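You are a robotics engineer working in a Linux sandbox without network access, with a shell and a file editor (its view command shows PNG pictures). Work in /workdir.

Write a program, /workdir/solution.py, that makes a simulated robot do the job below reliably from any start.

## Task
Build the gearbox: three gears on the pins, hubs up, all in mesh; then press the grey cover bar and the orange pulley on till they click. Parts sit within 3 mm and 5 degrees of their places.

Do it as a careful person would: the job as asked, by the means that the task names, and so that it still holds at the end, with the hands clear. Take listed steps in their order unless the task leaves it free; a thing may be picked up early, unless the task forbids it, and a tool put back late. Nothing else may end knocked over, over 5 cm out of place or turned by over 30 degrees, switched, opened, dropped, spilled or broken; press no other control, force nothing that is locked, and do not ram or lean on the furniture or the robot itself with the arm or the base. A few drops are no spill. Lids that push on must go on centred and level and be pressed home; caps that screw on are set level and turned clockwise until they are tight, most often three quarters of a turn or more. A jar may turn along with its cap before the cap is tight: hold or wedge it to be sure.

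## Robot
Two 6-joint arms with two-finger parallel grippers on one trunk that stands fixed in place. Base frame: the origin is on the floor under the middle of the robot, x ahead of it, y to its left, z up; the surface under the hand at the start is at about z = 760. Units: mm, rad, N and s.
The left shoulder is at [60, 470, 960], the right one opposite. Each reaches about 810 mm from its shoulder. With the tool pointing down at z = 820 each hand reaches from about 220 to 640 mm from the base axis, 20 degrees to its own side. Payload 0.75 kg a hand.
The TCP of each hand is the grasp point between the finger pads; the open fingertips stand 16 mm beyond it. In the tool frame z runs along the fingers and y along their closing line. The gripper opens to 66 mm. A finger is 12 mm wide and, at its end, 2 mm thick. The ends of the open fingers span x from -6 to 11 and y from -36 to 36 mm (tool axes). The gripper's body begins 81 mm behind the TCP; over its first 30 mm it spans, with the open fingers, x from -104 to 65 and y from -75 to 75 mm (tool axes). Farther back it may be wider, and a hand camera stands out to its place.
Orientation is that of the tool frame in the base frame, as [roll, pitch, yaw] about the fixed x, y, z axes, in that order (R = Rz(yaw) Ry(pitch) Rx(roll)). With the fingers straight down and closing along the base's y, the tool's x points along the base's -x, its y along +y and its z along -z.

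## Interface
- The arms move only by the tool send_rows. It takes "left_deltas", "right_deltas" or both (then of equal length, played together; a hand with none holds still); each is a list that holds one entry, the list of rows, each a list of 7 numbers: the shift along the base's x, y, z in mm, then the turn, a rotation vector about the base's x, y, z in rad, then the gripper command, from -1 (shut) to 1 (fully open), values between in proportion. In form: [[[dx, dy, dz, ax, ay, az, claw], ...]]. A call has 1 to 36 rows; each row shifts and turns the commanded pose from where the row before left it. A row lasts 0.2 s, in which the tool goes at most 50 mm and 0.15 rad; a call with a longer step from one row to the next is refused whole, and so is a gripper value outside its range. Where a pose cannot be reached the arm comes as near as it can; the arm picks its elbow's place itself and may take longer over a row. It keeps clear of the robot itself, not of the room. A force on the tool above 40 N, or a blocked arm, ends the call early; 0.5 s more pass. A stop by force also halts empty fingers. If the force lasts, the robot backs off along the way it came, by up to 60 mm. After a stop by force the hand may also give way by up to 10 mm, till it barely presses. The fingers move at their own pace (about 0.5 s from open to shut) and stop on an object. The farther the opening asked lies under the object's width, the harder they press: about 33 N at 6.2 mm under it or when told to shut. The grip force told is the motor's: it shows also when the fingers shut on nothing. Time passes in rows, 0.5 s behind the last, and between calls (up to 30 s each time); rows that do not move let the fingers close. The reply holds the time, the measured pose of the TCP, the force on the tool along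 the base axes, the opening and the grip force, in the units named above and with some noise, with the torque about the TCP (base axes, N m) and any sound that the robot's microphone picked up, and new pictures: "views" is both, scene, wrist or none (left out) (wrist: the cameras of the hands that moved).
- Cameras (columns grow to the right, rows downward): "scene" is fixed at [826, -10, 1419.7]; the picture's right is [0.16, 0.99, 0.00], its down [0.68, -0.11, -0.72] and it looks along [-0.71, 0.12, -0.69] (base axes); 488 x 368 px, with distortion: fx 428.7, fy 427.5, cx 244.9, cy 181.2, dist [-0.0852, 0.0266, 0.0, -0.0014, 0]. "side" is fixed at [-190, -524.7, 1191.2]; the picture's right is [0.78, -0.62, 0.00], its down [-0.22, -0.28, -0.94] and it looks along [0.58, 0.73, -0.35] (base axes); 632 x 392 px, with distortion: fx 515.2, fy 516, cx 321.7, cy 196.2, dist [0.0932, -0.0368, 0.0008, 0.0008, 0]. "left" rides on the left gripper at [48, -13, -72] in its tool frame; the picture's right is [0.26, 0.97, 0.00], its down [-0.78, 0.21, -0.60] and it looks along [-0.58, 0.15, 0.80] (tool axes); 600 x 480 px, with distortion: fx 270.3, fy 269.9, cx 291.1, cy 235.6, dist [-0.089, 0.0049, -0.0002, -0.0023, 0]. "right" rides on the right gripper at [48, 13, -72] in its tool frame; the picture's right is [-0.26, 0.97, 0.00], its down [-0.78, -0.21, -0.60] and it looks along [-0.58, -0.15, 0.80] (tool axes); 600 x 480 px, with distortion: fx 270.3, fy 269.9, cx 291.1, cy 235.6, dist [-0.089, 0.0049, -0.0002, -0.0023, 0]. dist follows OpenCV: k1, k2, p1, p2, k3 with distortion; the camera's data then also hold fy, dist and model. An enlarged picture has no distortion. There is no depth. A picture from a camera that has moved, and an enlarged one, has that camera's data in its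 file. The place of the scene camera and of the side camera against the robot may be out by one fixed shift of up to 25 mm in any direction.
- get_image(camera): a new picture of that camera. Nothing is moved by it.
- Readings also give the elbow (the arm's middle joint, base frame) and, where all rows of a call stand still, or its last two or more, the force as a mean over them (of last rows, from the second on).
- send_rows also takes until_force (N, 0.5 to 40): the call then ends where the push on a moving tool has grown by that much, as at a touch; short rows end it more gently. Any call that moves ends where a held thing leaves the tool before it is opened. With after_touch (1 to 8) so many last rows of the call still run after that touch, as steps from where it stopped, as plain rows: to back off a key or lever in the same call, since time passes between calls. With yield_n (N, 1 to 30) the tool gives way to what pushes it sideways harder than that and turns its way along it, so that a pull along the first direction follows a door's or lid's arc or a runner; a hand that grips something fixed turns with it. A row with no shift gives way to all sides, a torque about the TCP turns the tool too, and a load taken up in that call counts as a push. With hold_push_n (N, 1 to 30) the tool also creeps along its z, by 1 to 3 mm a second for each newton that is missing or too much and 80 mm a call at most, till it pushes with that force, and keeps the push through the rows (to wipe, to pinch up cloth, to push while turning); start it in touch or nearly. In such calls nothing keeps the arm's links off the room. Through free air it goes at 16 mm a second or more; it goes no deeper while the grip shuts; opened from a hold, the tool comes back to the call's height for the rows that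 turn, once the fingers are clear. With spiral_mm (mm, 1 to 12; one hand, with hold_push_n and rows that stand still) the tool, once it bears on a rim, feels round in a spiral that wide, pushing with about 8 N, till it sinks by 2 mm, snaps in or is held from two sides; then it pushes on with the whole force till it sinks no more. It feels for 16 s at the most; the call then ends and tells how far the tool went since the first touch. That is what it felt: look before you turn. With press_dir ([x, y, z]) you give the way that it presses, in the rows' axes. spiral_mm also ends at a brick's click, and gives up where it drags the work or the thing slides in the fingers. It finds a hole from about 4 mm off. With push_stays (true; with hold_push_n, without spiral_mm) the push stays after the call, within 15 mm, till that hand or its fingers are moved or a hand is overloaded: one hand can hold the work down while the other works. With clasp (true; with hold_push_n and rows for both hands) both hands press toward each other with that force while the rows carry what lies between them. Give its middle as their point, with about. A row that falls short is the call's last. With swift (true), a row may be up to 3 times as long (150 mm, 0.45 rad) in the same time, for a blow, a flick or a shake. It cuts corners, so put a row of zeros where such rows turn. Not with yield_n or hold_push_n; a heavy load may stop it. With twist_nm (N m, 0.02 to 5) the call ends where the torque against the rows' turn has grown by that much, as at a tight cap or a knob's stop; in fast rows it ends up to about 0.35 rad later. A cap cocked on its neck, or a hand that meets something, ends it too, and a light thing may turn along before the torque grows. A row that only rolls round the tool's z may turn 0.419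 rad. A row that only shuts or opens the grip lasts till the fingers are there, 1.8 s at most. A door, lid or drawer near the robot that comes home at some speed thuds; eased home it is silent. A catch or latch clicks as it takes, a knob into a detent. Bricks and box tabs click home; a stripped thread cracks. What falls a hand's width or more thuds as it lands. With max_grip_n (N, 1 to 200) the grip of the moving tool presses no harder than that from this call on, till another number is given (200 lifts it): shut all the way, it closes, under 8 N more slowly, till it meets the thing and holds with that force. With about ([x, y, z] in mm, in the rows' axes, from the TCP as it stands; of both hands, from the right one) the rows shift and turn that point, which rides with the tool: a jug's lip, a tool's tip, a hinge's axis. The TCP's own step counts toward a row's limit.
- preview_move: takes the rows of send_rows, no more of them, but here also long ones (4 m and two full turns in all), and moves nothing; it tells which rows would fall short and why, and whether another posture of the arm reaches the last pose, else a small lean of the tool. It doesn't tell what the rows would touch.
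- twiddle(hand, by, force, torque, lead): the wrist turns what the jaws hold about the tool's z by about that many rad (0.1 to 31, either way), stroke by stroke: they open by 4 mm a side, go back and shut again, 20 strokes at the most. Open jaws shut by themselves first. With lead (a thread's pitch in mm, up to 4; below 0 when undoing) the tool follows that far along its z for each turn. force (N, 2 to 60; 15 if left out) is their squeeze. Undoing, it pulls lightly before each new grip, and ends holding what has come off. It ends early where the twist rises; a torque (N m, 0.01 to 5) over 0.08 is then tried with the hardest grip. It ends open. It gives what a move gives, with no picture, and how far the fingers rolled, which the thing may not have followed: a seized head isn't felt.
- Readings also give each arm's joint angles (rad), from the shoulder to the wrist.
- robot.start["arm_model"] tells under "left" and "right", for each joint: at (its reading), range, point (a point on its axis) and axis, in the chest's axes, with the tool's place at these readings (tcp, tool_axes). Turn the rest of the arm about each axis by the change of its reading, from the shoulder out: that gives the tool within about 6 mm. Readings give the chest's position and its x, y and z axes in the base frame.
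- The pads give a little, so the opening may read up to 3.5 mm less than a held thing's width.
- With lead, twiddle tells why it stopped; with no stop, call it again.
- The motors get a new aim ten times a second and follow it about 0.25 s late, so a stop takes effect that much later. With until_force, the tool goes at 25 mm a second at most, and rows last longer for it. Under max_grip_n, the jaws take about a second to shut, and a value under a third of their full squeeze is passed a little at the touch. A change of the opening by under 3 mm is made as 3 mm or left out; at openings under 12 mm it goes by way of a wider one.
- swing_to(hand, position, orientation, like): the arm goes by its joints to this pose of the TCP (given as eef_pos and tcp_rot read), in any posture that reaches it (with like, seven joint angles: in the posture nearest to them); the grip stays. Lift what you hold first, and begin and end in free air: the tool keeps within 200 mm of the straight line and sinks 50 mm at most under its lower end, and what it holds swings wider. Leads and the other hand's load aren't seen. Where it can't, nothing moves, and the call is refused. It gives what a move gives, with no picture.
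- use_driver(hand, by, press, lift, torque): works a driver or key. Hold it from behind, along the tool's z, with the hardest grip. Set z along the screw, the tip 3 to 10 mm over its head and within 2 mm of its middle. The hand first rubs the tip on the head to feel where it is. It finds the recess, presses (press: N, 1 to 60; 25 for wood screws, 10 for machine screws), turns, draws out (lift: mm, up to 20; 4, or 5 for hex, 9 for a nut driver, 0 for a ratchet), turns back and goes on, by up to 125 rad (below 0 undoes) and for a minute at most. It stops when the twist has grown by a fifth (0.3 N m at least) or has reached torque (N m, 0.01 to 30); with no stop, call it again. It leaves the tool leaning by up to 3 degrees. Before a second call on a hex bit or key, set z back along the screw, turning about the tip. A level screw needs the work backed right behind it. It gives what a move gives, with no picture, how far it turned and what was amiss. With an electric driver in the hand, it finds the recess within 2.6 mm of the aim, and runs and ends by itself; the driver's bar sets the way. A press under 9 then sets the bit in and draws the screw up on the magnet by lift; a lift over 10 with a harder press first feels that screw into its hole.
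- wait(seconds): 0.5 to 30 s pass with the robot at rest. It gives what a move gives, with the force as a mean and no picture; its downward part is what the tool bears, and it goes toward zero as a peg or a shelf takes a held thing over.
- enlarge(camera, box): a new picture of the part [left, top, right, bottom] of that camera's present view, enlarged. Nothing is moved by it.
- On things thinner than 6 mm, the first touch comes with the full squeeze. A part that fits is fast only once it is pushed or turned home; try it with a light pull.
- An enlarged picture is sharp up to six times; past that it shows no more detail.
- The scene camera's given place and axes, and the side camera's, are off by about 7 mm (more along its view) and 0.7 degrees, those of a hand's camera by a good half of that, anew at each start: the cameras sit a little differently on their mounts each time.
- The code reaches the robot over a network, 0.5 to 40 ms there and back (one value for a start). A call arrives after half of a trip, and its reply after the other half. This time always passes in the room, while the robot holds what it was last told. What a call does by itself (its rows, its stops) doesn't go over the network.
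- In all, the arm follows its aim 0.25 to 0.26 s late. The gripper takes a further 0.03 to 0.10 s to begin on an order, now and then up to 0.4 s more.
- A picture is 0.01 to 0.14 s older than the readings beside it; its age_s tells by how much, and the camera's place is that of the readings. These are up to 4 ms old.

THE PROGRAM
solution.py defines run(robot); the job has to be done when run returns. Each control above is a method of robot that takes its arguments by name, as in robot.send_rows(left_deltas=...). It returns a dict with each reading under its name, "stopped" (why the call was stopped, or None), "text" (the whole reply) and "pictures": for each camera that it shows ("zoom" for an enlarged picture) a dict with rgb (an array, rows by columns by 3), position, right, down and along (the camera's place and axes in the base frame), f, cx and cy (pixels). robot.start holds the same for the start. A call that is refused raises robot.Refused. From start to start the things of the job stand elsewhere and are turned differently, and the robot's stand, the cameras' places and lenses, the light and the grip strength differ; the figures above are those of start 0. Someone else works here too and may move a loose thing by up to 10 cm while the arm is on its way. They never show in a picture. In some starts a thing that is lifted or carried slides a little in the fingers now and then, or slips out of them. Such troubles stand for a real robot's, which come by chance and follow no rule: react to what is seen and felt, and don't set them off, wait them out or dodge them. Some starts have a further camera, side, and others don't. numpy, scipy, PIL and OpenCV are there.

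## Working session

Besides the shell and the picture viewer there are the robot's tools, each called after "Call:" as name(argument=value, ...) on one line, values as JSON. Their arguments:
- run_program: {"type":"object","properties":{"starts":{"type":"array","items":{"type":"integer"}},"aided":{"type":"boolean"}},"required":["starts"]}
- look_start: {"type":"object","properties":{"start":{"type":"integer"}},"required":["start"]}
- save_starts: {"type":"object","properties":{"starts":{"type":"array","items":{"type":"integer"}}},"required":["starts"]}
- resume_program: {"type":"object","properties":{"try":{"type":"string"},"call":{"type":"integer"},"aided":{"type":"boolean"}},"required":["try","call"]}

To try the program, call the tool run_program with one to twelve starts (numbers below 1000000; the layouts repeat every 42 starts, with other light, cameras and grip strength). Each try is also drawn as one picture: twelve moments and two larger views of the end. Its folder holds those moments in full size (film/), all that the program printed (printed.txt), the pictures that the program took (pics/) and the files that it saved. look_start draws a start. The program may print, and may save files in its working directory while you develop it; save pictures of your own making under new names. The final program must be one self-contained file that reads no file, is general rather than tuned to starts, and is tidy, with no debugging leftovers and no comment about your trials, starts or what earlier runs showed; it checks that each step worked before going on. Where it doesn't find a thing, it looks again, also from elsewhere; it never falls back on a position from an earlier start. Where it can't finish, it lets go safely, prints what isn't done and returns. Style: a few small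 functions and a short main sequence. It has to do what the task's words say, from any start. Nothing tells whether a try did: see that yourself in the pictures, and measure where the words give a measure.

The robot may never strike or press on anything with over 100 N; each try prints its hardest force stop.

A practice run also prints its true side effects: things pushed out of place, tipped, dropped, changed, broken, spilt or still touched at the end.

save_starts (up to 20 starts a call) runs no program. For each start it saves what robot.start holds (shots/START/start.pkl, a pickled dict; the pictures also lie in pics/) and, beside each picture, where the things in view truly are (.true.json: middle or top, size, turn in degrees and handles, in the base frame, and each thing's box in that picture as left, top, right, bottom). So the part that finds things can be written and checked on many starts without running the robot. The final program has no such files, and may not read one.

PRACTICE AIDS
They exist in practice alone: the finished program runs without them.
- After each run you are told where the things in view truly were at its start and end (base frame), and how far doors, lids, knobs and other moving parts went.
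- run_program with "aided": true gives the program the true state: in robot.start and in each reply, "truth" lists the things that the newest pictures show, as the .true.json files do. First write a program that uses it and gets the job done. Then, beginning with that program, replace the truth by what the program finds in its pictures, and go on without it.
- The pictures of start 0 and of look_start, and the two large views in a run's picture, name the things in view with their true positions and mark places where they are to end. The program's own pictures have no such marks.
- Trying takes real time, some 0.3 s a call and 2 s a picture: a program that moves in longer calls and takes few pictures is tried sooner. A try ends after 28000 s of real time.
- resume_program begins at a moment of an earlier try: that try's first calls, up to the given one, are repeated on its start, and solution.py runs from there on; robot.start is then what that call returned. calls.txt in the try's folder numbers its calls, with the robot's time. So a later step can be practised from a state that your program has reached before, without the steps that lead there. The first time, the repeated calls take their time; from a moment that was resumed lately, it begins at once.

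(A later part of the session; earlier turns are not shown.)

```bash
cd /workdir; cat src/a_geo.py src/b_shapes.py
```

```text
"""Builds the gearbox: three gears on their pins, then the cover bar and the pulley pressed on.

Every pose is a 4x4 matrix in mm. A part's frame lies in the middle of its underside; a hand's
frame lies between its fingertips. Poses are measured by fitting edge models to the pictures.
"""
import copy
import itertools
from collections import namedtuple
from contextlib import suppress
from functools import lru_cache, partial

import cv2
import numpy as np
from numpy.linalg import inv, norm
from scipy.spatial import ConvexHull
from scipy.spatial.transform import Rotation
from scipy.stats import siegelslopes

TABLE = 760.0
UP = np.array([0.0, 0.0, 1.0])


class Trouble(Exception):
    """A step did not work out."""


# ---------------------------------------------------------------- geometry

def unit(v):
    return v / (norm(v, axis=-1, keepdims=True) + 1e-12)


def pose(shift=(0, 0, 0), turn=(0, 0, 0)):
    """The pose with this position and this rotation vector."""
    T = np.eye(4)
    T[:3, :3] = cv2.Rodrigues(np.array(turn, float))[0]
    T[:3, 3] = shift
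    return T


def flat(x=0.0, y=0.0, z=0.0, yaw=0.0):
    return pose((x, y, z), (0, 0, yaw))


def about(point, turn):
    return pose(point, turn) @ pose(-np.asarray(point))


def apply(T, points):
    return np.asarray(points, float) @ T[:3, :3].T + T[:3, 3]


def turn_of(T):
    return Rotation.from_matrix(T[:3, :3]).as_rotvec()


def yaw_of(T):
    return np.arctan2(T[1, 0], T[0, 0])


def raised(T, height):
    return flat(z=height) @ T


def on_bench(T):
    return flat(*T[:2, 3], TABLE, yaw_of(T))


def upright(T):
    return flat(*T[:3, 3], yaw_of(T))


def tilt_of(T):
    return np.arccos(np.clip(T[2, 2], -1, 1))


def wrap(angle, period=2 * np.pi):
    return (angle + period / 2) % period - period / 2


class Solid:
    """A convex body, given by its corners."""

    def __init__(self, corners):
        self.corners = np.array(corners, float)
        self.planes = np.unique(ConvexHull(self.corners).equations.round(6), axis=0)

    def distance(self, points):
        return (points @ self.planes[:, :3].T + self.planes[:, 3]).max(-1)

    def hides(self, eye, points, margin):
        a = self.planes[:, :3] @ eye + self.planes[:, 3] - margin
        b = points @ self.planes[:, :3].T + self.planes[:, 3] - margin
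        t = a / (a - b + 1e-12)
        enter = np.where(a > 0, np.where(b > 0, 2, t), 0).max(-1)
        return enter < np.where((a <= 0) & (b > 0), t, 1).min(-1)


def cylinder(x, r, z0, z1):
    a = np.arange(20) * np.pi / 10
    return Solid([(x + r * np.cos(t), r * np.sin(t), z) for t in a for z in (z0, z1)])


def block(xs, ys, zs):
    return Solid(list(itertools.product(xs, ys, zs)))


def hidden(eye, points, bodies, margin):
    """Which points lie behind one of the bodies, each a pair of a pose and its solids."""
    out = np.zeros(points.shape[:-1], bool)
    for T, solids in bodies:
        local_eye, local = apply(inv(T), eye), apply(inv(T), points)
        for solid in solids:
            out |= solid.hides(local_eye, local, margin)
    return out


# ---------------------------------------------------------------- edge models
# An edge point is a row of: place, direction, outward normal, and the cue, which is the way
# that the colour inside differs from the colour outside (zero where any difference will do).

ANY, LIGHT, DARK = np.zeros(3), np.ones(3) / 3, -np.ones(3) / 3
BRASS = np.array([0.6, 0.3, -0.9])


def edge_rows(points, directions, normals, cue):
    return np.hstack(np.broadcast_arrays(points, directions, normals, cue))


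def ring(x, z, r, cue, y=0.0, gap=1.05):
    a = np.linspace(0, 2 * np.pi, max(14, int(2 * np.pi * r / gap)), endpoint=False)
    normals = np.c_[np.cos(a), np.sin(a), 0 * a]
    return edge_rows([x, y, z] + r * normals, np.cross(UP, normals), normals, cue)


def line(start, end, normal, cue, gap=1.5):
    start, end = np.array(start, float), np.array(end, float)
    n = max(2, int(norm(end - start) / gap))
    points = start + (np.arange(n)[:, None] + 0.5) / n * (end - start)
    return edge_rows(points, unit(end - start), np.array(normal, float), cue)


def flanks(eye, start, end, r, cue, facing=(), gap=1.5):
    """The outline of a rod as seen from the eye; of a rounded edge, the side that is open."""
    axis = unit(np.subtract(end, start))
    sight = eye - start - axis * ((eye - start) @ axis)
    near = min(r / norm(sight), 1)
    rows = [np.zeros((0, 12))]
    for side in (1, -1):
        n = unit(sight) * near + side * np.cross(axis, unit(sight)) * np.sqrt(1 - near ** 2)
        if all(n @ np.array(f) > -0.15 for f in facing):
            rows.append(line(start + r * n, end + r * n, n, cue, gap))
    return np.vstack(rows)


def tooth_outline(count):
    """Corners of a toothed wheel of module 1, as complex numbers."""
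    root, tip = count / 2 - 1.1 + 0.9j, count / 2 + 1 + 0.41j
    tooth = np.array([np.conj(root), np.conj(tip), tip, root])
    return (tooth * np.exp(2j * np.pi * np.arange(count) / count)[:, None]).ravel()


def teeth(count, z, cue):
    corners = tooth_outline(count)
    sides = np.roll(corners, -1) - corners
    side = np.repeat(np.arange(len(corners)), np.tile([2, 1, 2, 1], count))
    p = corners[side] + sides[side] * np.tile([0.3, 0.7, 0.5, 0.3, 0.7, 0.5], count)
    directions = unit(np.c_[sides.real, sides.imag, 0 * sides.real])[side]
    return edge_rows(np.c_[p.real, p.imag, z + 0 * p.real], directions, np.cross(directions, UP), cue)


def within_teeth(count, points):
    p = points[..., 0] + 1j * points[..., 1]
    p = abs(p) * np.exp(1j * wrap(np.angle(p), 2 * np.pi / count)) - (count / 2 - 1.1)
    return (p.real < 0) | ((p.real < 2.1) & (abs(p.imag) < 0.9 - 0.233 * p.real))


class Shape:
    """What is known of a thing: `tint` is how its colour stands out from the bench, `face` the
    height of its broad top, `seat` its place on the base, `entry` the height over that place at
    which it meets the tips of the pins. It is held by the width `grip`, above the height `ledge`;
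    after a fall by any of its `spans`, each a frame whose y runs across it and the width there.
    Let go on the bench at one of its `tilts`, it comes to lie flat or stays as it is."""
    teeth = ledge = 0
    round = True
    tilts = tuple(np.linspace(0, 1.3, 11))

    def __init__(self, name, tint, face, solids, seat=None, entry=None, grip=None):
        self.name, self.tint, self.face, self.solids = name, np.array(tint), face, solids
        self.seat, self.entry, self.grip = seat, entry, grip
        self.corners = np.vstack([solid.corners for solid in solids])
        self.height = self.corners[:, 2].max()
        spread = np.outer(np.abs(self.corners[:, :2]).max(0) + 12, np.linspace(-1, 1, 5))
        self.marks = np.array(list(itertools.product(*spread, [face])))
        self.middle = UP * face / 2
        self.spans = [(pose(self.middle), grip)]

    def outline(self, eye):
        return self.fixed_outline(eye)

    def fixed_outline(self, eye):
        """The edge points that help to place the base once the thing is on it."""
        return np.zeros((0, 12))

    def edges(self, eye):
        """The edge points that the thing itself does not hide from the eye."""
        rows = self.outline(eye)
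        return rows[~hidden(eye, rows[:, :3], [(np.eye(4), self.solids)], -0.1)]

    def plain_edges(self, eye):
        """The same without their cues."""
        return self.edges(eye) * (np.arange(12) < 9)


class Gear(Shape):
    ledge = 5

    def __init__(self, name, tint, count, x, z, shaft=False):
        hub = [cylinder(0, 6, 5, 20), cylinder(0, 4.45, 20, 32)] if shaft else [cylinder(0, 8, 5, 16)]
        solids = [cylinder(0, count / 2, 0, 5)] + hub
        super().__init__(name, tint, 5, solids, flat(x, 0, z), 64 - z, 12 if shaft else 13)
        self.teeth, self.shaft, self.shaded = count, shaft, count == 36
        self.spans = [(pose(self.middle), count + 2), (flat(z=11.5), self.grip)]
        on_rim_and_hub = np.pi - np.arctan2(self.height - 5, count / 2 - hub[-1].corners[0, 0])
        self.tilts += (on_rim_and_hub,)
        self.rims = np.vstack([teeth(count, height, self.tint) for height in (0, 5)])

    def outline(self, eye):
        beside = self.rims[:, :3] + 0.25 * self.rims[:, 6:9]
        sight = (eye - beside) / (eye - beside)[:, 2:]
        passing = beside + sight * (np.linspace(0, 5, 11)[:, None, None] - beside[:, 2:])
        rim = self.rims[~within_teeth(self.teeth, passing).any(0) | (self.rims[:, 2] == 5 * (eye[2] > 0)) & self.shaded]
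        top = ring(0, 33, 3.5, ANY) if self.shaft else ring(0, 16, 2.25, DARK, gap=0.35)
        return np.vstack([rim, top, ring(0, 0, 2.25, DARK, gap=0.35), self.fixed_outline(eye)])

    def fixed_outline(self, eye):
        if not self.shaft:
            return np.zeros((0, 12))
        return np.vstack([flanks(eye, (0, 0, 6), (0, 0, 20), 6, ANY), flanks(eye, (0, 0, 22), (0, 0, 31), 4.45, ANY)])


class Pulley(Shape):
    def outline(self, eye):
        return np.vstack([ring(0, z, r, ANY) for z in (0, 12) for r in (4.74, 17)])


class Bar(Shape):
    round = False
    holes = ((-71, 3.03), (-28, 2.16), (1, 2.16), (34, 6.4), (72, 3.03))

    def __init__(self):
        solids = [block((-80, 80), (-12, 12), (0, 8))]
        super().__init__('cover bar', (-1.5, 0, 1.7), 8, solids, flat(0, 0, 57.5), 11.5, 24)
        self.spans = [(pose((x, 0, 4), (roll, 0, 0)), width)
                      for x in (0, -35, 35, -68, 68) for roll, width in ((0, 24), (np.pi / 2, 8))]

    def fixed_outline(self, eye):
        if eye[2] < 4:
            mirror = np.array([1, 1, -1])
            from_above = self.fixed_outline(eye * mirror + 8 * UP)
            return from_above * np.r_[mirror, mirror, mirror, 1, 1, 1] + np.r_[8 * UP, np.zeros(9)]
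        rows = [ring(x, 8, r, ANY) for x, r in self.holes if eye[2] > 0.2 * abs(eye[1])]
        for s in (1, -1):
            rows += [line((-80, 12 * s, 8), (80, 12 * s, 8), (0, s, 0), ANY, 3),
                     line((80 * s, -12, 8), (80 * s, 12, 8), (s, 0, 0), ANY)]
            if s * eye[1] > 0.5 * eye[2]:
                rows += [line((-80, 12 * s, 0), (80, 12 * s, 0), (0, 0, -1), ANY, 4)]
                rows += [line((x, 12 * s, 0), (x, 12 * s, 8), (x / 80, 0, 0), ANY, 1) for x in (-80, 80)]
        return np.vstack(rows)


class Base(Shape):
    """The base with the parts that are on it so far."""
    round = False
    pins = ((-28, 32), (1, 39), (34, 46))
    posts = (-71, 72)
    tips = [(x, 0, 64) for x, _ in pins] + [(x, 0, 68) for x in posts]

    def __init__(self, parts=()):
        solids = [block((-82, 82), (-34, 34), (0, 29)), cylinder(-52, 7, 30, 37.5)]
        for x, collar in self.pins:
            solids += [cylinder(x, 2, collar, 62), cylinder(x, 4.85, 30, collar - 0.4)]
        for x in self.posts:
            solids += [cylinder(x, 5, 30, 56), cylinder(x, 2.95, 56, 67)]
        solids += [Solid(apply(part.seat, solid.corners)) for part in parts for solid in part.solids]
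        super().__init__('base', DARK * 1.5, 30, solids)
        self.parts = tuple(parts)
        self.marks = np.vstack([self.marks] + [apply(part.seat, part.marks) for part in parts[-1:]])

    def outline(self, eye):
        rows = []
        for x, collar in self.pins:
            foot, top = ring(x, 30, 4.85, BRASS), ring(x, collar - 0.4, 4.85, BRASS)
            towards = (foot[:, 6:9] * (eye - foot[:, :3])).sum(1) > 0
            rows += [foot[towards], top[~towards], ring(x, 64, 1.2, LIGHT),
                     flanks(eye, (x, 0, collar + 1), (x, 0, 60), 2, ANY),
                     flanks(eye, (x, 0, 30.3), (x, 0, collar - 0.7), 4.85, BRASS)]
        for x in self.posts:
            rows += [flanks(eye, (x, 0, 31), (x, 0, 54.5), 5, ANY), flanks(eye, (x, 0, 58), (x, 0, 65), 2.95, ANY)]
        for s in (1, -1):
            rows += [flanks(eye, (-80, 32 * s, 27), (80, 32 * s, 27), 3, DARK, [(0, s, 0), UP], 3.5),
                     flanks(eye, (80 * s, -32, 27), (80 * s, 32, 27), 3, DARK, [(s, 0, 0), UP], 3)]
            for t in (1, -1):
                rows += [ring(75 * s, 30.45, 2.2, LIGHT, 28 * t),
                         flanks(eye, (80 * s, 32 * t, 6), (80 * s, 32 * t, 27), 3, DARK, [(s, 0, 0), (0, t, 0)], 2)]
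        for part in self.parts:
            shift = part.seat[:3, 3]
            rows.append(part.fixed_outline(eye - shift) + np.r_[shift, np.zeros(9)])
        return np.vstack(rows)


WHITE = Gear('white gear', (-0.6, 0, 1.6), 36, -28, 32)
RED = Gear('red gear', (0.8, -0.8, 0), 44, 1, 39)
BLUE = Gear('blue gear', (-0.7, 0, 0.7), 52, 34, 46, shaft=True)
BAR = Bar()
PULLEY = Pulley('pulley', (0.5, 0.3, -0.8), 12, [cylinder(0, 17, 0, 12)], flat(34, 0, 66), 13, 34)
PARTS = (WHITE, RED, BLUE, BAR, PULLEY)
GRIPPER = block((-107, 62), (-75, 75), (-200, -97))
STAND = (np.eye(4), [block((-250, 190), (-700, 700), (780, 837))])


def fingers(width):
    """The two fingers as solids in the hand's frame."""
    half = width / 2
    return [Solid([(x, s * (half + y), -t) for t in (0, 62)
                   for x in (-5 - 0.4 * t, 5 + 0.22 * t) for y in (0, 1.6 + 0.45 * t)]) for s in (1, -1)]


def finger_edges(eye, width):
    rows = []
    for s in (1, -1):
        y = s * width / 2
        rows.append(line((5, y + 1.6 * s, 0), (10, y + 12.35 * s, -25), (0, s, 0), DARK))
        if s * (y - eye[1]) > 6:
            rows += [line((-5, y, 0), (-14.25, y + 2.5 * s, -25), (-0.3, -s, 0), DARK),
                     line((-4.9, y, 0), (4.9, y, 0), (0, -s, 0), DARK, 1)]
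    return np.vstack(rows)
```

```bash
cd /workdir; cat src/d_arm.py src/e_plan.py
```

```text
# ---------------------------------------------------------------- arms

UPPER_ARM, FOREARM, WRIST = 306, 300, (0, 0, -216)
RESTS = ((260, 370, -0.5), (240, 560, 0.3), (170, 630, 0.95))  # x, y and yaw at which the left hand may wait


def aim(position, yaw, lean):
    """The hand's pose with its camera behind it as it faces yaw, the fingertips leaning ahead."""
    return pose(position, (0, 0, yaw)) @ pose(turn=(0, np.pi - lean, 0))


def heading(T):
    return np.arctan2(-T[0, 1] - T[1, 0], T[1, 1] - T[0, 0])


def lean_of(T):
    return np.arcsin(flat(yaw=heading(T))[:3, 0] @ T[:3, 2])


def difference(A, B):
    """The shift and the turn that take A to B."""
    return np.r_[B[:3, 3] - A[:3, 3], turn_of(B @ inv(A))]


def nudged(T, change):
    return pose(change[:3]) @ about(T[:3, 3], change[3:]) @ T


def between(A, B, count):
    """So many even steps from A, the last of which is B."""
    return [nudged(A, difference(A, B) * k / count) for k in range(1, count + 1)]


class Camera:
    """A camera that stands fixed, `shift` away from where it is said to be."""

    def __init__(self, robot, name):
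        self.robot, self.name = robot, name
        self.first = robot.start['pictures'][name]
        self.lens = View(self.first)
        self.shift = np.zeros(3)

    def place(self):
        return pose(self.shift) @ self.lens.pose

    def develop(self, picture):
        view = View(picture)
        view.pose = pose(self.shift) @ view.pose
        return view

    def view(self):
        return self.develop(self.robot.get_image(camera=self.name)['pictures'][self.name])

    def zoom(self, points, margin):
        """An enlarged view of these points."""
        local = apply(inv(self.place()), points)
        xy = (local[:, :2] / np.maximum(local[:, 2:], 10)).clip(-1.3, 1.3)
        uv = xy * (1 + self.first.get('dist', [0])[0] * (xy ** 2).sum(1, keepdims=True)) * self.lens.f + self.lens.c
        pad = margin * self.lens.f[0] / max(local[:, 2].mean(), 50)
        low = np.clip(uv.min(0) - pad, 0, self.lens.size - 60)
        high = np.clip(uv.max(0) + pad, low + 59, self.lens.size - 1)
        reply = self.robot.enlarge(camera=self.name, box=[int(v) for v in (*low, *high)])
        return self.develop(reply['pictures']['zoom'])


class Hand(Camera):
    """An arm with its gripper and camera.

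    The readings are out by `skew` and `lift`, which the pictures reveal. The soft joints come to
    rest off their command by `slack`. `load` is the part that is held, at `held` in the hand's frame.
    """

    def __init__(self, robot, name, onlooker):
        super().__init__(robot, name)
        self.shoulder = np.add(robot.start['chest position'], robot.start['arm_model'][name]['point'][1])
        self.side = np.sign(self.shoulder[1])
        self.tip = pose((3.5, 0, 16.5))
        self.skew, self.lift, self.slack = np.zeros(3), 0.0, np.zeros(6)
        self.load = self.held = None
        self.claw, self.clicks = 1.0, 0
        self.read(robot.start)
        self.command = self.tool
        self.mount = inv(self.tool) @ self.lens.pose
        self.rest = min((self.aside(*rest) for rest in RESTS), key=lambda T: self.shadow(T, onlooker))

    def read(self, reply):
        turn = Rotation.from_euler('xyz', reply[self.name + '_tcp_rot']).as_rotvec()
        self.tool = pose(reply[self.name + '_eef_pos'], turn)
        self.width = reply[self.name + '_width']
        self.force = np.array(reply[self.name + '_contact_force'])
        self.clicks += any(sound in (reply.get('heard') or '') for sound in ('snap', 'click'))
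        return reply

    @property
    def pose(self):
        return nudged(self.tool @ self.tip, (0, 0, self.lift, *self.skew))

    def place(self):
        return self.pose @ inv(self.tip) @ self.mount

    def bodies(self):
        return [(self.pose, fingers(self.width) + [GRIPPER])]

    def develop(self, picture):
        view = View(picture)
        self.tool = view.pose @ inv(self.mount)
        view.pose = self.place()
        view.blockers = self.blockers(self.pose)
        return view

    def blockers(self, T):
        return [(T, fingers(self.width))] + ([(T @ self.held, self.load.solids)] if self.load else [])

    def unseen(self, T, marks, bodies=()):
        """The share of these points that the camera would not show with the hand at T."""
        view = copy.copy(self.lens)
        view.pose, view.blockers = T @ inv(self.tip) @ self.mount, self.blockers(T) + list(bodies)
        return 1 - view.shows(marks).mean()

    def calibrate(self, shape, T, known):
        """Corrects the readings so that a thing seen at T has its known turn and height; returns its new pose."""
        seen = inv(self.pose) @ T
        turn = np.cross(T[:3, 2], known[:3, 2]) + UP * (0 if shape.round else wrap(yaw_of(known) - yaw_of(T), np.pi))
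        self.skew = turn_of(pose(turn=turn) @ pose(turn=self.skew))
        self.lift += (known - self.pose @ seen)[2, 3]
        return self.pose @ seen

    def locate(self, shape, T):
        """Finds a thing that should be near T and corrects the readings by it."""
        found = find(self, shape, [T], spot(self, shape, T, 50, 0.21))
        if found is None:
            raise Trouble(f'the {shape.name} is not where it was')
        return self.calibrate(shape, found, T)

    def bearing(self, point):
        return np.arctan2(*(point - self.shoulder)[1::-1])

    def command_for(self, goal):
        return nudged(goal, self.slack - (0, 0, self.lift, *self.skew)) @ inv(self.tip)

    def send(self, rows, **manner):
        for first in range(0, len(rows), 36):
            part = [[float(v) for v in (*row, self.claw)] for row in rows[first:first + 36]]
            reply = self.read(self.robot.send_rows(**{self.name + '_deltas': [part]}, **manner))
            if reply['stopped'] or 'out of reach' in reply['text']:
                self.command = self.command_for(self.pose)
                break
        if self.load and (self.width < 4 or 'left the tool' in reply['text']):
            part, self.load = self.load, None
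            raise Trouble(f'the {part.name} is not in the hand')
        return reply

    def move(self, *goals, step=None):
        """Goes through these poses in straight lines, by at most step (mm) a row; gently with a load."""
        return self.steer([self.command_for(goal) for goal in goals], step or (8.0 if self.load else 30.0))

    def rise(self, height, step=8.0):
        """Goes straight up or down from the last command."""
        return self.steer([raised(self.command, height)], step)

    def steer(self, commands, step):
        rows = []
        for goal in commands:
            change = difference(self.command, goal)
            for left in range(int(max(norm(change[:3]) / step, norm(change[3:]) / min(step / 120, 0.12))) + 1, 0, -1):
                row = difference(self.command, goal) / left
                rows.append(np.r_[row[:3].round(1), np.radians(np.degrees(row[3:]).round(2))])
                self.command = nudged(self.command, rows[-1])
        return self.send(rows)

    def open(self, width):
        self.claw = float(np.clip(width / 33 - 1, -1, 1))
        return self.send([np.zeros(6)] * 2)

    def push(self, force, shift=(0, 0, 0), **manner):
        self.send([np.r_[shift, 0, 0, 0] / 12] * 12, hold_push_n=force, press_dir=[0, 0, -1], **manner)

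    def ease(self):
        """Takes off what is left of a push."""
        for _ in range(8):
            if self.force[2] < 6:
                break
            self.rise(0.6 * self.force[2], 4)
        self.command = self.command_for(self.pose)

    def learn(self, goal, gain=1.0):
        """Takes in how far the hand has come to rest from the goal that it was sent to."""
        self.slack += gain * difference(self.pose, goal)

    def land(self, goal, height=20.0):
        """Comes down on the goal with every joint turning slowly and the same way each time, so
        that the joints' friction leaves the same offset and a correction carries over."""
        over = raised(goal, height)
        ahead = flat(yaw=self.bearing(goal[:3, 3]))[:3, 0]
        aside = about(self.shoulder, 0.025 * UP) @ pose(-14 * ahead) @ over
        aside = about(apply(aside, WRIST), -0.03 * (ahead + UP)) @ aside
        return self.move(over, over, aside, aside, *between(aside, over, 10), *between(over, goal, 10))

    def settle(self, goal, look, heights, tolerance, clear=20.0):
        """Lands at these heights over the goal, which look() measures anew each time, until it is on it."""
        for height in heights:
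            self.land(raised(goal, height), clear)
            self.learn(raised(goal, height), 1.0 if height else 0.75)
            goal = look()
            miss = (abs(inv(goal) @ self.pose)[:3, 3] / tolerance).max()
            log('settle', height, (inv(goal) @ self.pose)[:3, 3].round(1), self.force)
            if miss < 1:
                break
        if miss > 2:
            raise Trouble(f'the {self.name} hand does not settle')

    def travel(self, goal, height=TABLE + 115):
        """Goes up, across and down to the goal, rolling the way that the wrist can."""
        start = raised(self.pose, max(height - self.pose[2, 3], 0))
        end = raised(goal, max(height - goal[2, 3], 0))
        roll = [wrap(heading(T) - self.bearing(T[:3, 3])) for T in (start, end)]
        swing = roll[1] - roll[0] + self.bearing(end[:3, 3]) - self.bearing(start[:3, 3])
        path = between(start, about(end[:3, 3], -swing * UP) @ end, 6)
        return self.move(start, start, *[about(T[:3, 3], swing * k / 6 * UP) @ T for k, T in enumerate(path, 1)], goal)

    def aside(self, x, y, yaw, z=TABLE + 220, lean=0):
        """The pose on this hand's own side that is like the given one on the left."""
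        return aim((x, y * self.side, z), yaw * self.side, lean)

    def park(self):
        goal = self.aside(310, 370, -0.5, TABLE + 75, max(lean_of(self.pose), 0)) if self.load else self.rest
        if norm(difference(self.pose, goal)[:3]) > 30:
            self.travel(goal)

    def elbow(self, wrist):
        span = norm(wrist - self.shoulder)
        slope = np.arcsin((wrist - self.shoulder)[2] / span)
        slope += np.arccos((span ** 2 + UPPER_ARM ** 2 - FOREARM ** 2) / (2 * UPPER_ARM * span))
        return apply(pose(self.shoulder, self.bearing(wrist) * UP), UPPER_ARM * np.r_[np.cos(slope), 0, np.sin(slope)])

    def shadow(self, T, eye):
        """The share of the bench that the arm hides from the eye with its hand at T."""
        joints = self.shoulder, self.elbow(apply(T, WRIST)), apply(T, WRIST), T[:3, 3]
        girth = block(*[(-35, 35)] * 3).corners
        links = [Solid(np.vstack([start + girth, end + girth])) for start, end in zip(joints, joints[1:])]
        bench = np.array(list(itertools.product(range(220, 561, 20), range(-340, 341, 20), [TABLE])))
        return hidden(eye, bench, [(np.eye(4), links), (T, [GRIPPER])], 10).mean()

    def effort(self, T, reach=582):
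        """How awkward this pose is for the arm; infinite where it is out of reach."""
        wrist = apply(T, WRIST)
        span = norm(wrist - self.shoulder)
        if not 200 < span < reach:
            return np.inf
        bend = np.arccos(unit(wrist - self.elbow(wrist)) @ T[:3, 2])
        roll = abs(wrap(heading(T) - self.bearing(T[:3, 3])))
        if not 0.35 < bend < 2.0 or roll > 2.5:
            return np.inf
        return max(span - 535, 0) / 20 + max(span - 565, 0) / 4 + 0.5 * roll + 2 * np.arccos(-T[2, 2].clip(-1, 1))

    def find_fingertips(self):
        """Measures where the camera sees the open fingers, against more backgrounds if need be."""
        self.open(66)
        brightest = 0
        for y in (370, 290, 450, 210):
            self.travel(self.aside(260, y, -0.5))
            view = self.view()
            view.image = brightest = np.maximum(brightest, view.image)
            view.blockers = []
            starts = [self.pose @ pose((x, 0, z)) for x, z in itertools.product((0, -5, 5), (0, -7, 7))]
            edges_of = partial(finger_edges, width=self.width)
            T, quality = best(fit(view, edges_of, T, (8, 6, 4, 3, 2, 1, 1), [1e6] * 3) for T in starts)
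            if quality > 0.85:
                break
        if quality < 0.6:
            raise Trouble(f'the {self.name} camera does not show the fingers')
        self.tip = self.tip @ pose((inv(self.pose) @ T)[:3, 3])
        log('fingers', y, round(quality, 2), self.tip[:3, 3].round(1))

    def grip(self, part, T):
        """Shuts on the part at T, which comes to the middle between the fingers."""
        self.load, self.held = part, inv(self.pose) @ T
        self.held[1, 3] = 0
        self.open(0)

    def let_go(self, by):
        self.load = None
        self.open(self.width + by)

    def set_down(self, goal):
        """Lays the load on the bench with the hand at the goal."""
        self.travel(raised(goal, 60))
        self.land(raised(goal, 25))
        self.learn(raised(goal, 25))
        self.move(raised(goal, -6), step=2)
        log('down', show(self.pose @ self.held), self.force)
        self.ease()
        self.let_go(16)
        self.steer([self.command @ flat(z=-45)], 8)

    def set_down_below(self):
        """Lays the load on whatever is under it."""
        self.send([np.r_[-4 * UP, 0, 0, 0]] * int((self.pose[2, 3] - TABLE) / 4), until_force=10)
        self.ease()
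        self.let_go(16)
        self.rise(45)

    def see_load(self):
        """Measures anew where the held part sits between the fingers."""
        view = self.zoom(apply(self.pose @ self.held, self.load.corners), 5)
        view.blockers.pop()
        self.held = inv(self.pose) @ follow(view, self.load, self.pose @ self.held)

    def carrying(self, T, facing):
        """The hand's pose that has its load at T; a round load is turned so that the hand faces as asked."""
        goal = T @ inv(self.held)
        return about(T[:3, 3], UP * wrap(facing - heading(goal))) @ goal if self.load.round else goal

    def placing(self, T, bodies=None):
        """The least effort of having the load at T, and the way that the hand then faces."""
        goals = [self.carrying(T, self.bearing(T[:3, 3]) + turn) for turn in TURNS]
        return min((self.effort(goal, 595) + crowding(self.load, T, goal, bodies, self.width), heading(goal))
                   for goal in goals)

    def laying(self, spot, bodies):
        """The least effort of setting the load down on this spot, the hand's pose for it and the load's tilt."""
        ways = [(np.inf, None, None)]
        for tilt, lay in lays(self.load, self.held, self.width + 16):
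            effort, facing = self.placing(spot @ lay, bodies)
            ways.append((effort + 6 * tilt, self.carrying(spot @ lay, facing), tilt))
        return easiest(ways)


# ---------------------------------------------------------------- planning

Grasp = namedtuple('Grasp', 'effort hand lean facing')
TURNS = np.array([0, 0.5, -0.5, 1, -1, 1.5, -1.5])
AWKWARD = 6.0
LEANS = (-0.2, -0.1, 0.0, 0.1, 0.2, 0.3, 0.4, 0.5)


def easiest(ways):
    """Of these ways, each a tuple that begins with its effort, the one with the least."""
    return min(ways, key=lambda way: way[0])


def grasp_pose(part, T, lean, facing):
    """The hand's pose on a level part at T: round its hub or its sides, just above the surface below."""
    if not part.round:
        facing += wrap(yaw_of(T) - facing, np.pi)
    return aim(T[:3, 3] + UP * (1.5 + 5 * abs(np.sin(lean)) + part.ledge), facing, lean)


@lru_cache(None)
def hand_points(width):
    """Points on the fingers, the camera and the gripper's body, in the hand's frame."""
    rods = [np.linspace(low, high, 12) for f in fingers(width) for low, high in zip(f.corners[:4], f.corners[4:])]
    rods += [(rods[k] + rods[k + 2]) / 2 for k in (0, 1, 4, 5)]
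    camera = itertools.product((30, 45, 62), range(-40, 41, 10), [-75])
    body = itertools.product(range(-107, 63, 13), range(-75, 76, 15), [-97])
    return np.vstack(rods + [list(camera), list(body)])


@lru_cache(None)
def footprint(part):
    """Points round the part where it lies flat."""
    if part.round:
        return part.solids[0].corners[::2]
    return np.array(list(itertools.product(range(-80, 81, 16), (-12, 12), [0])))


def clearance(points, bodies):
    gaps = [solid.distance(apply(inv(T), points)).min() for T, solids in bodies for solid in solids]
    return min(gaps, default=np.inf)


def crowding(part, T, goal, bodies, width):
    """The effort that the bodies add with the hand at the goal on a part at T; infinite where they would be hit.
    With None for them the part is on its seat, among the tips of the other pins and the posts."""
    if bodies is None:
        tips = apply(inv(part.seat), Base.tips)
        jaws = Solid(np.vstack([finger.corners for finger in fingers(part.grip + 8)]))
        return max(5 - clearance(apply(T, tips[abs(tips[:, 0]) > 9]), [(goal, [jaws])]), 0) / 3
    gap = clearance(apply(goal, hand_points(round(width) + 16)), bodies)
    return max(18 - gap, 0) / 4 if gap > 3 else np.inf


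def grasps(hand, part, T, lean, bodies):
    """The ways in which a hand with this lean can be on a part at T, clear of the bodies."""
    if part.round:
        facings = hand.bearing(T[:3, 3]) + TURNS
    else:
        facings = yaw_of(T) + np.array([0, np.pi])
    found = []
    for facing in facings:
        goal = grasp_pose(part, T, lean, facing)
        effort = hand.effort(goal)
        if effort < np.inf:
            effort += crowding(part, T, goal, bodies, part.grip)
        found.append(Grasp(effort, hand, lean, facing))
    return found


def best_carry(hands, part, start, end, bodies, seated):
    """The easiest way for one hand to take a part from start to end: its effort and both grasps."""
    ways = []
    for hand, lean in itertools.product(hands, LEANS):
        lasts = grasps(hand, part, end, lean, None if seated else bodies)
        if min(grasp.effort for grasp in lasts) < np.inf:
            firsts = grasps(hand, part, start, lean, bodies)
            pairs = itertools.product(firsts, lasts) if part.round else zip(firsts, lasts)
            ways += [(first.effort + last.effort, first, last) for first, last in pairs]
    return easiest(ways + [(np.inf, None, None)])


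@lru_cache(None)
def holds(part):
    """All the ways of gripping a fallen part: the hand's pose in the part's frame, and the opening for it."""
    found, angles = [], np.arange(24) * np.pi / 12
    for (frame, width), yaw, pitch in itertools.product(part.spans, angles[::1 if part.round else 12], angles):
        found.append((frame @ flat(yaw=yaw) @ pose(turn=(0, pitch, 0)) @ flat(z=3), width + 12))
    return found


def lowest(T, width):
    """The height of the lowest point of a hand at T, with a margin that grows from its fingertips to its body."""
    points = hand_points(round(width))
    return (apply(T, points)[:, 2] + 0.2 * points[:, 2]).min()


def lays(part, held, width):
    """The flattest ways of setting a held part down on the plane z = 0, each as its tilt and its pose."""
    start = pose(turn=(np.pi * (held[2, 2] > 0 and not part.teeth), 0, 0)) @ pose(-part.middle)
    axis = unit(np.cross(UP, (start @ inv(held))[:3, 2]))
    found = []
    for tilt in part.tilts:
        T = pose(turn=tilt * axis) @ start
        T = raised(T, -apply(T, part.corners)[:, 2].min())
        if lowest(T @ inv(held), width) > -4:
            found.append((tilt, T))
    return found[:4]


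def edge_on(shape, T, goal):
    """The effort that it adds if the camera of a hand at the goal sees too little of the thing's face."""
    return (25 if shape.round else 6) * max(0.5 - openness(apply(goal, (45, 0, -88)), T), 0)


def best_hold(hands, part, T, bodies):
    """The easiest way of taking a fallen part from above to lay it flatter: effort, hand, pose and opening."""
    ways = [(np.inf, None, None, None)]
    for hold, width in holds(part):
        goal = T @ hold
        effort, hand = easiest((hand.effort(goal), hand) for hand in hands)
        if effort < np.inf and goal[2, 2] < -0.6 and lowest(goal, width) > TABLE - 1.5:
            swept = np.vstack([apply(raised(goal, height), hand_points(width)) for height in (0, 7, 18, 32)])
            gap = clearance(swept, bodies) if clearance(swept, [(T, part.solids)]) > 0.5 else 0
            effort += max(10 - gap, 0) + norm(hold[:2, 3]) / 20 + edge_on(part, T, goal)
            if gap > 1.5:
                ways += [(effort + 6 * tilt, hand, goal, width) for tilt, _ in lays(part, inv(hold), width)]
    return easiest(ways)


def viewpoint(hand, shape, T, lean, facing):
    """Where the hand, with this lean and facing, has a near and full view of a thing at T."""
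    ways = []
    for x, y, back in itertools.product((-15, 5, 25, 45), range(-120, 121, 30), range(90, 251, 20)):
        goal = aim(T[:3, 3] + UP * shape.face, facing, lean) @ pose((x, y, -back))
        if goal[2, 3] > TABLE + 115:
            cost = min(hand.effort(goal, 595), 20) + back / 50 + abs(y) / 100 + edge_on(shape, T, goal)
            ways.append((cost + 14 * hand.unseen(goal, apply(T, shape.marks)), goal))
    return easiest(ways)[1]


def lookout_pose(hand, origin, bodies):
    """Where the hand has a near view of both ends of the base from the side, well clear of the bodies."""
    target, points = apply(origin, (0, 0, 55)), hand_points(66)
    marks = apply(origin, list(itertools.product((-90, -60, 60, 90), (-30, 30), (25, 65, 105))))
    ways = []
    turns = np.arange(-5, 6) / 5
    for turn, lean, x, back in itertools.product(turns, (0.4, 0.55, 0.7), (-10, 15), range(150, 331, 30)):
        goal = aim(target, hand.bearing(target) + turn, lean) @ pose((x, 0, -back))
        effort = hand.effort(goal)
        if effort < np.inf and clearance(apply(goal, points), bodies + [STAND]) > 45:
            askew = np.cos(heading(goal) - yaw_of(origin)) ** 2
            ways.append((effort + back / 40 + 3 * askew + 12 * hand.unseen(goal, marks, bodies), goal))
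    if not ways:
        raise Trouble('the other hand cannot get a view of the base')
    return easiest(ways)[1]
```

```bash
cd /workdir; cat dev/s1.py; cat dev/z1.py; cat v/z_old.txt | tail -60; cat src/x_dbg.py; cat mk.sh final.sh
```

```text
import sys,json,cv2,numpy as np
sys.path.insert(0,'/workdir')
from solution import *
import solution as S
def pic(run,n):
    import glob
    f=glob.glob(f'/workdir/runs/{run}/pics/{n:03d}_*.png')[0]
    d=json.load(open(f[:-4]+'.json'));d['rgb']=cv2.imread(f)[:,:,::-1].copy();return View(d)
def draw(view,items,name):
    S._n[0]=0;import os;os.chdir('/workdir/v');snap(view,items,name,1.3);os.rename('d000.jpg',name+'.jpg');os.chdir('/workdir')
if __name__=='__main__':
    run='057_start1009';B=flat(448,96,760,np.radians(-85));whole=Base(PARTS[:3])
    v=pic(run,199)
    T,q=S._measure(v,whole,B);print('base',show(T),q);draw(v,[(whole,T)],'b')
    v2=pic(run,200);seat=T@BLUE.seat
    G,q=track(v2,BLUE,seat,1.5);print('track',show(inv(seat)@G),q);draw(v2,[(BLUE,G)],'t')
    G,q=S._measure(v2,BLUE,seat);print('measure',show(inv(seat)@G),q);draw(v2,[(BLUE,G)],'m')
exec(open('/workdir/dev/dbg.py').read())
ims=[];rng=np.random.default_rng(0)
for f in sorted(glob.glob('/workdir/runs/042_*/z*_zoom.pkl')):
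    if len(sys.argv)>1 and not any(a in f for a in sys.argv[1:]):continue
    for kind in('zoom','hzoom0','hzoom1'):
        v,sh,k=loadk(f.replace('zoom',kind));t=k['truth']
        F=loadk(f.replace('zoom',{'zoom':'full','hzoom0':'hand0','hzoom1':'hand1'}[kind]))[0]
        class C:view=staticmethod(lambda:F)
        c=np.array(t['centre']);t0=time.time()
        if kind=='zoom':G=list(spot(C,sh,flat(400,0,770),(220,400),fallen=True))
        else:G=list(spot(C,sh,flat(*(c-sh.middle)),95,fallen=True))
        d=[norm(F.pixels(apply(g,sh.middle))-F.pixels(c))*F.grain(c) for g in G];i=int(np.argmin(d));t1=time.time()
        T,q=orient(v,sh,G[i]);t2=time.time()
        j=0 if i else 1
        while j<4 and d[j]<30:j+=1
        qf=orient(F,sh,G[j])[1]
        print(f.split('start')[1][:5],sh.name[:5],f"{kind:7} cand {i} {d[i]:3.0f} true {t['tilt']:3} got {np.degrees(tilt_of(T)):3.0f} q {q:.2f} open {openness(v.eye,T):.2f} false {qf:.2f} err",(apply(T,sh.middle)-c).round(),f'{t1-t0:.1f}s {t2-t1:.1f}s',flush=True)
        im=cv2.resize(draw(v,[(sh,T)],1),(220,180));cv2.putText(im,f"{f.split('start')[1][:5]} {t['tilt']} {np.degrees(tilt_of(T)):.0f} {q:.2f}",(2,14),0,.5,(0,255,255),1);ims.append(im)
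sheet(ims,6)
1/z00 white zoom    cand 0  10 true 134 got 134 q 0.85 open 0.78 false 0.29 err [-6.  4.  5.] 0.2s 3.0s
1/z00 white hzoom0  cand 0   0 true 134 got  46 q 0.42 open 0.59 false 0.25 err [-5.  2.  6.] 0.0s 3.4s
1/z00 white hzoom1  cand 0   4 true 134 got 134 q 0.78 open 0.46 false 0.25 err [-4. -3.  5.] 0.0s 3.4s
1/z01 red g zoom    cand 0  12 true  67 got  68 q 0.85 open 0.73 false 0.31 err [-13.   1.  -3.] 0.1s 3.2s
1/z01 red g hzoom0  cand 0  14 true  67 got  80 q 0.16 open 0.59 false 0.23 err [-3. 16.  7.] 0.1s 4.0s
1/z01 red g hzoom1  cand 3   7 true  67 got  71 q 0.11 open 0.73 false 0.19 err [ 12.   8. -26.] 0.0s 3.4s
1/z02 pulle zoom    cand 1  12 true  90 got  89 q 0.96 open 0.49 false 0.47 err [-9.  0.  1.] 0.1s 1.4s
1/z02 pulle hzoom0  cand 0   8 true  90 got  79 q 0.19 open 0.31 false 0.08 err [ -6.   1. -35.] 0.0s 1.8s
1/z02 pulle hzoom1  cand 0  10 true  90 got  86 q 0.28 open 0.26 false 0.18 err [  5.   2. -50.] 0.0s 1.8s
2/z00 blue  zoom    cand 0   7 true  52 got  52 q 0.71 open 0.95 false 0.18 err [-7.  6. -6.] 0.2s 3.6s
2/z00 blue  hzoom0  cand 1  10 true  52 got  80 q 0.22 open 0.31 false 0.17 err [ -3.  12. -17.] 0.1s 4.4s
2/z00 blue  hzoom1  cand 1  10 true  52 got  85 q 0.14 open 0.27 false 0.20 err [  0.   1. -16.] 0.1s 4.3s
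2/z01 cover zoom    cand 1 180 true 135 got   0 q 0.00 open 0.66 false 0.50 err [-242.  144.  -16.] 0.1s 1.9s
2/z01 cover hzoom0  cand 4  15 true 135 got  14 q 0.43 open 0.64 false 0.25 err [ 15.  -8. -29.] 0.1s 10.3s
2/z01 cover hzoom1  cand 4  32 true 135 got  69 q 0.38 open 0.79 false 0.38 err [25.  8.  8.] 0.1s 8.3s
2/z02 pulle zoom    cand 0  11 true  83 got  78 q 0.21 open 0.56 false 0.49 err [-168.   -7. -150.] 0.1s 1.6s
2/z02 pulle hzoom0  cand 0  13 true  83 got  84 q 0.72 open 0.28 false 0.69 err [-0. 11.  1.] 0.0s 1.7s
2/z02 pulle hzoom1  cand 0  11 true  83 got  84 q 0.26 open 0.35 false 0.27 err [ 8. -1.  8.] 0.0s 1.8s
3/z00 pulle zoom    cand 0   2 true   6 got   6 q 0.95 open 0.61 false 0.52 err [-2. -5.  2.] 0.1s 1.4s
3/z00 pulle hzoom0  cand 0   8 true   6 got   6 q 0.93 open 0.90 false 0.30 err [-1.  8.  1.] 0.0s 1.7s
3/z00 pulle hzoom1  cand 0   8 true   6 got   6 q 0.80 open 0.92 false 0.30 err [-2.  8.  1.] 0.0s 1.7s
4/z00 pulle zoom    cand 0   4 true 163 got  16 q 0.89 open 0.69 false 0.51 err [ 3. -9.  3.] 0.1s 1.5s
4/z00 pulle hzoom0  cand 0   9 true 163 got  12 q 0.86 open 1.00 false 0.38 err [-0. -8. -0.] 0.0s 1.8s
4/z00 pulle hzoom1  cand 0   9 true 163 got  12 q 0.91 open 1.00 false 0.32 err [-2. -7.  0.] 0.0s 1.9s
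5/z00 pulle zoom    cand 0   6 true  42 got  42 q 0.92 open 0.73 false 0.62 err [-3. -4. -0.] 0.1s 1.4s
5/z00 pulle hzoom0  cand 0   5 true  42 got  42 q 0.90 open 0.76 false 0.23 err [-3. -3. -0.] 0.0s 1.8s
5/z00 pulle hzoom1  cand 0   4 true  42 got  42 q 0.87 open 0.68 false 0.30 err [-3. -0.  0.] 0.0s 1.9s
6/z00 pulle zoom    cand 2   9 true 180 got  68 q 0.54 open 0.55 false 0.44 err [ 7. -6.  7.] 0.1s 1.4s
6/z00 pulle hzoom0  cand 0  10 true 180 got   1 q 0.86 open 0.89 false 0.40 err [-6.  8.  1.] 0.0s 1.7s
6/z00 pulle hzoom1  cand 0  15 true 180 got   0 q 0.71 open 0.80 false 0.37 err [-5. 14.  1.] 0.0s 1.7s
7/z00 red g zoom    cand 0   6 true 180 got 179 q 0.74 open 0.87 false 0.33 err [-4.  6.  2.] 0.1s 2.9s
7/z00 red g hzoom0  cand 0   8 true 180 got 180 q 0.91 open 0.99 false 0.57 err [-2.  7.  6.] 0.0s 4.0s
7/z00 red g hzoom1  cand 0   8 true 180 got 179 q 0.88 open 0.98 false 0.51 err [-1.  8.  6.] 0.0s 3.6s
7/z01 blue  zoom    cand 0   8 true 128 got  51 q 0.43 open 0.34 false 0.33 err [-3. -6.  6.] 0.2s 3.3s
7/z01 blue  hzoom0  cand 0   4 true 128 got 129 q 0.86 open 0.74 false 0.21 err [-1. -6. 10.] 0.0s 4.2s
7/z01 blue  hzoom1  cand 0   7 true 128 got 129 q 0.81 open 0.50 false 0.20 err [-1. -5. 10.] 0.0s 3.8s
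7/z02 cover zoom    cand 1 144 true   0 got  63 q 0.67 open 0.75 false 0.49 err [-275.  -82. -176.] 0.1s 3.4s
7/z02 cover hzoom0  cand 3  12 true   0 got   0 q 0.95 open 0.81 false 0.54 err [-3.  7.  4.] 0.1s 6.2s
7/z02 cover hzoom1  cand 0   9 true   0 got   0 q 0.96 open 0.90 false 0.49 err [-3.  8.  5.] 0.1s 4.9s
9/z00 red g zoom    cand 0   5 true 144 got 143 q 0.68 open 0.91 false 0.41 err [0. 2. 5.] 0.1s 3.0s
9/z00 red g hzoom0  cand 0   4 true 144 got 144 q 0.90 open 0.95 false 0.18 err [ 0. -1.  6.] 0.0s 3.7s
9/z00 red g hzoom1  cand 0  15 true 144 got 144 q 0.94 open 0.68 false 0.46 err [13. -6. 10.] 0.0s 3.2s
9/z01 blue  zoom    cand 0  11 true 128 got 129 q 0.60 open 0.45 false 0.28 err [-10.   0.   6.] 0.2s 3.4s
9/z01 blue  hzoom0  cand 0   2 true 128 got 128 q 0.87 open 0.65 false 0.48 err [-4.  2.  9.] 0.0s 4.5s
9/z01 blue  hzoom1  cand 0   7 true 128 got 128 q 0.88 open 0.83 false 0.33 err [ 0.  5. 10.] 0.0s 4.3s
9/z02 cover zoom    cand 2   4 true 180 got   1 q 0.89 open 0.87 false 0.38 err [ 1.  5. -0.] 0.1s 5.3s
9/z02 cover hzoom0  cand 0   0 true 180 got   1 q 0.92 open 0.93 false 0.87 err [ 2. -0.  0.] 0.1s 6.3s
9/z02 cover hzoom1  cand 0   9 true 180 got   1 q 0.89 open 0.90 false 0.88 err [10. -2.  0.] 0.1s 8.0s
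9/z03 pulle zoom    cand 0   4 true   0 got   0 q 0.92 open 0.85 false 0.63 err [ 2.  5. -1.] 0.1s 1.4s
9/z03 pulle hzoom0  cand 0   7 true   0 got   1 q 0.88 open 0.77 false 0.37 err [ 7.  3. -0.] 0.0s 1.6s
9/z03 pulle hzoom1  cand 1   5 true   0 got   1 q 0.83 open 0.69 false 0.32 err [16. 13.  5.] 0.0s 1.6s
import pickle
np.set_printoptions(suppress=True,linewidth=200,precision=2)
BASE=Base();NAMES={'gearbox base':BASE,'white gear':WHITE,'red gear':RED,'blue gear':BLUE,'cover bar':BAR,'pulley':PULLEY}
def truths(o): return {NAMES[t['name']]:flat(*t['centre'][:2],t['foot_top_z'][0],np.radians(t['yaw'])) for t in o.get('truth',[]) if t['name'] in NAMES}
_n=[0]
def snap(view,items,text='',sc=1.3):
    im=cv2.resize(view.image[:,:,::-1].clip(0,255).astype(np.uint8),None,fx=sc,fy=sc,interpolation=cv2.INTER_CUBIC)
    def P(p):return tuple(int(x) for x in ((np.clip(p,-3000,3000)+.5)*sc-.5)*16)
    for T,sol in view.blockers:
        for s in sol:cv2.polylines(im,[cv2.convexHull(np.array([P(p) for p in view.pixels(apply(T,s.corners))]))],True,(255,255,0),1,cv2.LINE_AA,4)
    for sh,T in items:
        eye=apply(inv(T),view.eye);E=sh.edges(eye);E=E[view.shows(apply(T,E[:,:3]))]
        if len(E)==0:continue
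        pl,w=match(view,T,E,.3);W=apply(T,E[:,:3]);ok=(np.abs((pl*(W-view.eye)).sum(1))<.12+.7*view.grain(T[:3,3]))&(w>.3)
        for p,o in zip(view.pixels(W),ok):cv2.circle(im,P(p),14,(0,255,0) if o else (255,0,255),-1,cv2.LINE_AA,4)
    cv2.putText(im,text,(4,36),0,.55,(0,255,255),1)
    cv2.imwrite(f'd{_n[0]:03d}.jpg',im);_n[0]+=1
def show(T): return f'{T[:3,3]} {np.degrees(turn_of(T))}'
def tail(o):
    L=[l for l in o['text'].split('\n') if not l.startswith(('left','right','chest','t:','stops so far')) and l.strip()]
    return ' / '.join(L).replace('; the commanded pose is now the measured one','').replace('(the readings are from after the stop)','')[:260]

STOP=False
_q=[];_G={}
def log(kind,*a):
    if kind=='watch':
        hand,job,rel=a;B=job.origin;r=flat(yaw=yaw_of(B)-hand.bearing(B[:3,3]))[:3,:3]@rel[:3,3]
        a=('rel',r.round(1),np.degrees(rel[:2,2]).round(1),f'yaw {np.degrees(yaw_of(rel)):.1f} F',hand.force)
        t,b=_G.get(hand.load.name),_G.get('gearbox base')
        if t and b:
            e=np.array(t['centre'])-UP*t['size'][2]/2-apply(flat(*b['centre'][:2],760,np.radians(b['yaw']))@hand.load.seat,(0,0,0))
            a+=('true',(flat(yaw=-hand.bearing(B[:3,3]))[:3,:3]@e).round(1),t['tilt'])
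    with open('log.txt','a') as f:print(f'c{_G["calls"]} #{_n[0]-1}',kind,*a,'q',' '.join(f'{q:.2f}' for q in _q[-8:]),file=f)
    if kind in('trouble:','heard'):print(f'c{_G["calls"]} #{_n[0]-1}',*a)
    _q.clear()
def keep(view,shape,T0,T,q,kind):
    pickle.dump(dict(jpg=cv2.imencode('.jpg',view.raw,[1,97])[1],f=view.f,c=view.c,pose=view.pose,blockers=[(B,[s.corners for s in S]) for B,S in view.blockers],name=shape.name,parts=len(getattr(shape,'parts',())),T0=T0,T=T,q=q,kind=kind),open(f'k{_n[0]:03d}.pkl','wb'))
    snap(view,[(shape,T)],f'{kind} {shape.name} {q:.2f}',1);_q.append(q)
_init=View.__init__
def _vinit(s,p):
    _init(s,p);s.raw=np.ascontiguousarray(p['rgb'])
    if 'dist' in p:s.raw=cv2.undistort(s.raw,np.array([[s.f[0],0,s.c[0]],[0,s.f[1],s.c[1]],[0,0,1]]),np.array(p['dist'],float))
View.__init__=_vinit
_measure,_follow=measure,follow
def measure(view,shape,T):
    r=_measure(view,shape,T)
    if not _G.get('in'):keep(view,shape,T,*r,'measure')
    return r
def follow(view,shape,T,*a):
    _G['in']=1
    try:r=_follow(view,shape,T,*a);keep(view,shape,T,r,fit(view,shape.edges,r,[.3],[100]*3)[1],'follow');return r
    except Trouble:keep(view,shape,T,T,0,'lost');raise
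    finally:_G['in']=0
def debug_start(robot,job):
    _G['calls']=0
    class P:
        start=robot.start;Refused=robot.Refused
        def __getattr__(s,k):
            def f(**kw):
                _G['calls']+=1;o=getattr(robot,k)(**kw)
                for t in o.get('truth',[]):_G[t['name']]=t
                if k=='send_rows' and tail(o):log('heard' if 'heard' in o or 'limit' in o['text'] else 'said',tail(o))
                return o
            return f
    for c in [job.scene]+job.hands:c.robot=P()

RESUME=PRE=None;ASTRAY=True;FLIP=False
_run=run;_Job=Job
def run(robot):
    global Job,RESUME
    if 'arm_model' not in robot.start or RESUME is not None:
        st=dict(PRE(robot) if PRE else robot.start);st['pictures']={c:robot.get_image(camera=c)['pictures'][c] for c in('scene','left','right')}
        st['arm_model']={h:{'point':[0,[60,y,0]]} for h,y in(('left',470),('right',-470))};st['chest position']=[0,0,960]
        class R:
            start=st;Refused=robot.Refused
            def __getattr__(s,k):return getattr(robot,k)
        if RESUME=='auto':
            L={t['name']:t for c in('left','right','scene') for t in robot.get_image(camera=c)['truth']};L={NAMES[k]:t for k,t in L.items() if k in NAMES}
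            B=flat(*L[BASE]['centre'][:2],760,np.radians(L[BASE]['yaw']));n=0
            while n<5 and PARTS[n] in L and norm(apply(B@PARTS[n].seat,(0,0,PARTS[n].height/2))-L[PARTS[n]]['centre'])<3 and L[PARTS[n]]['tilt']<5:n+=1
            bad=[i for i,p in enumerate(PARTS) if i>=n and p in L and(L[p]['tilt']>4 or L[p]['foot_top_z'][0]>762)]
            RESUME=(n,bad[-1],bad[-1]) if bad else (n,n,n);print('auto',RESUME,[(i,L[PARTS[i]]['tilt']) for i in bad])
        def Job(r):
            j=_Job(r);j.base=Base(PARTS[:RESUME[0]]);f=j.fit;at=j.attempt
            def attempt(p,c):
                j.attempt=at
                if FLIP and p is PULLEY:j.survey();j.pick(p);j.turn_over(j.holder);j.deliver(j.holder,to_seat=False);print('flipped',_G['calls'],_G[p.name]['tilt'])
                elif ASTRAY:j.survey();j.astray=p;j.loose.pop(p,0)
                return at(p,c)
            j.attempt=attempt;j.fit=lambda p:RESUME[1]<=PARTS.index(p)<=(RESUME+(9,))[2] and f(p)
            if RESUME[0]!=RESUME[1]:
                j.is_seated=lambda p:False
                def stop(h,facing):print('HELD FOR SEAT',h.load.name,_G[h.load.name]['tilt']);raise SystemExit
                j.set_on=stop
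            return j
        try:return _run(R())
        except SystemExit:return
    return _run(robot)
#!/bin/sh
cd /workdir/src; cat [a-w]_*.py "$@" > ../solution.py; python3 -m py_compile ../solution.py
#!/bin/sh
cd /workdir/src; cat [a-w]_*.py | grep -v '^ *log(\|^ *debug_start(' > ../solution.py; python3 -m py_compile ../solution.py
```

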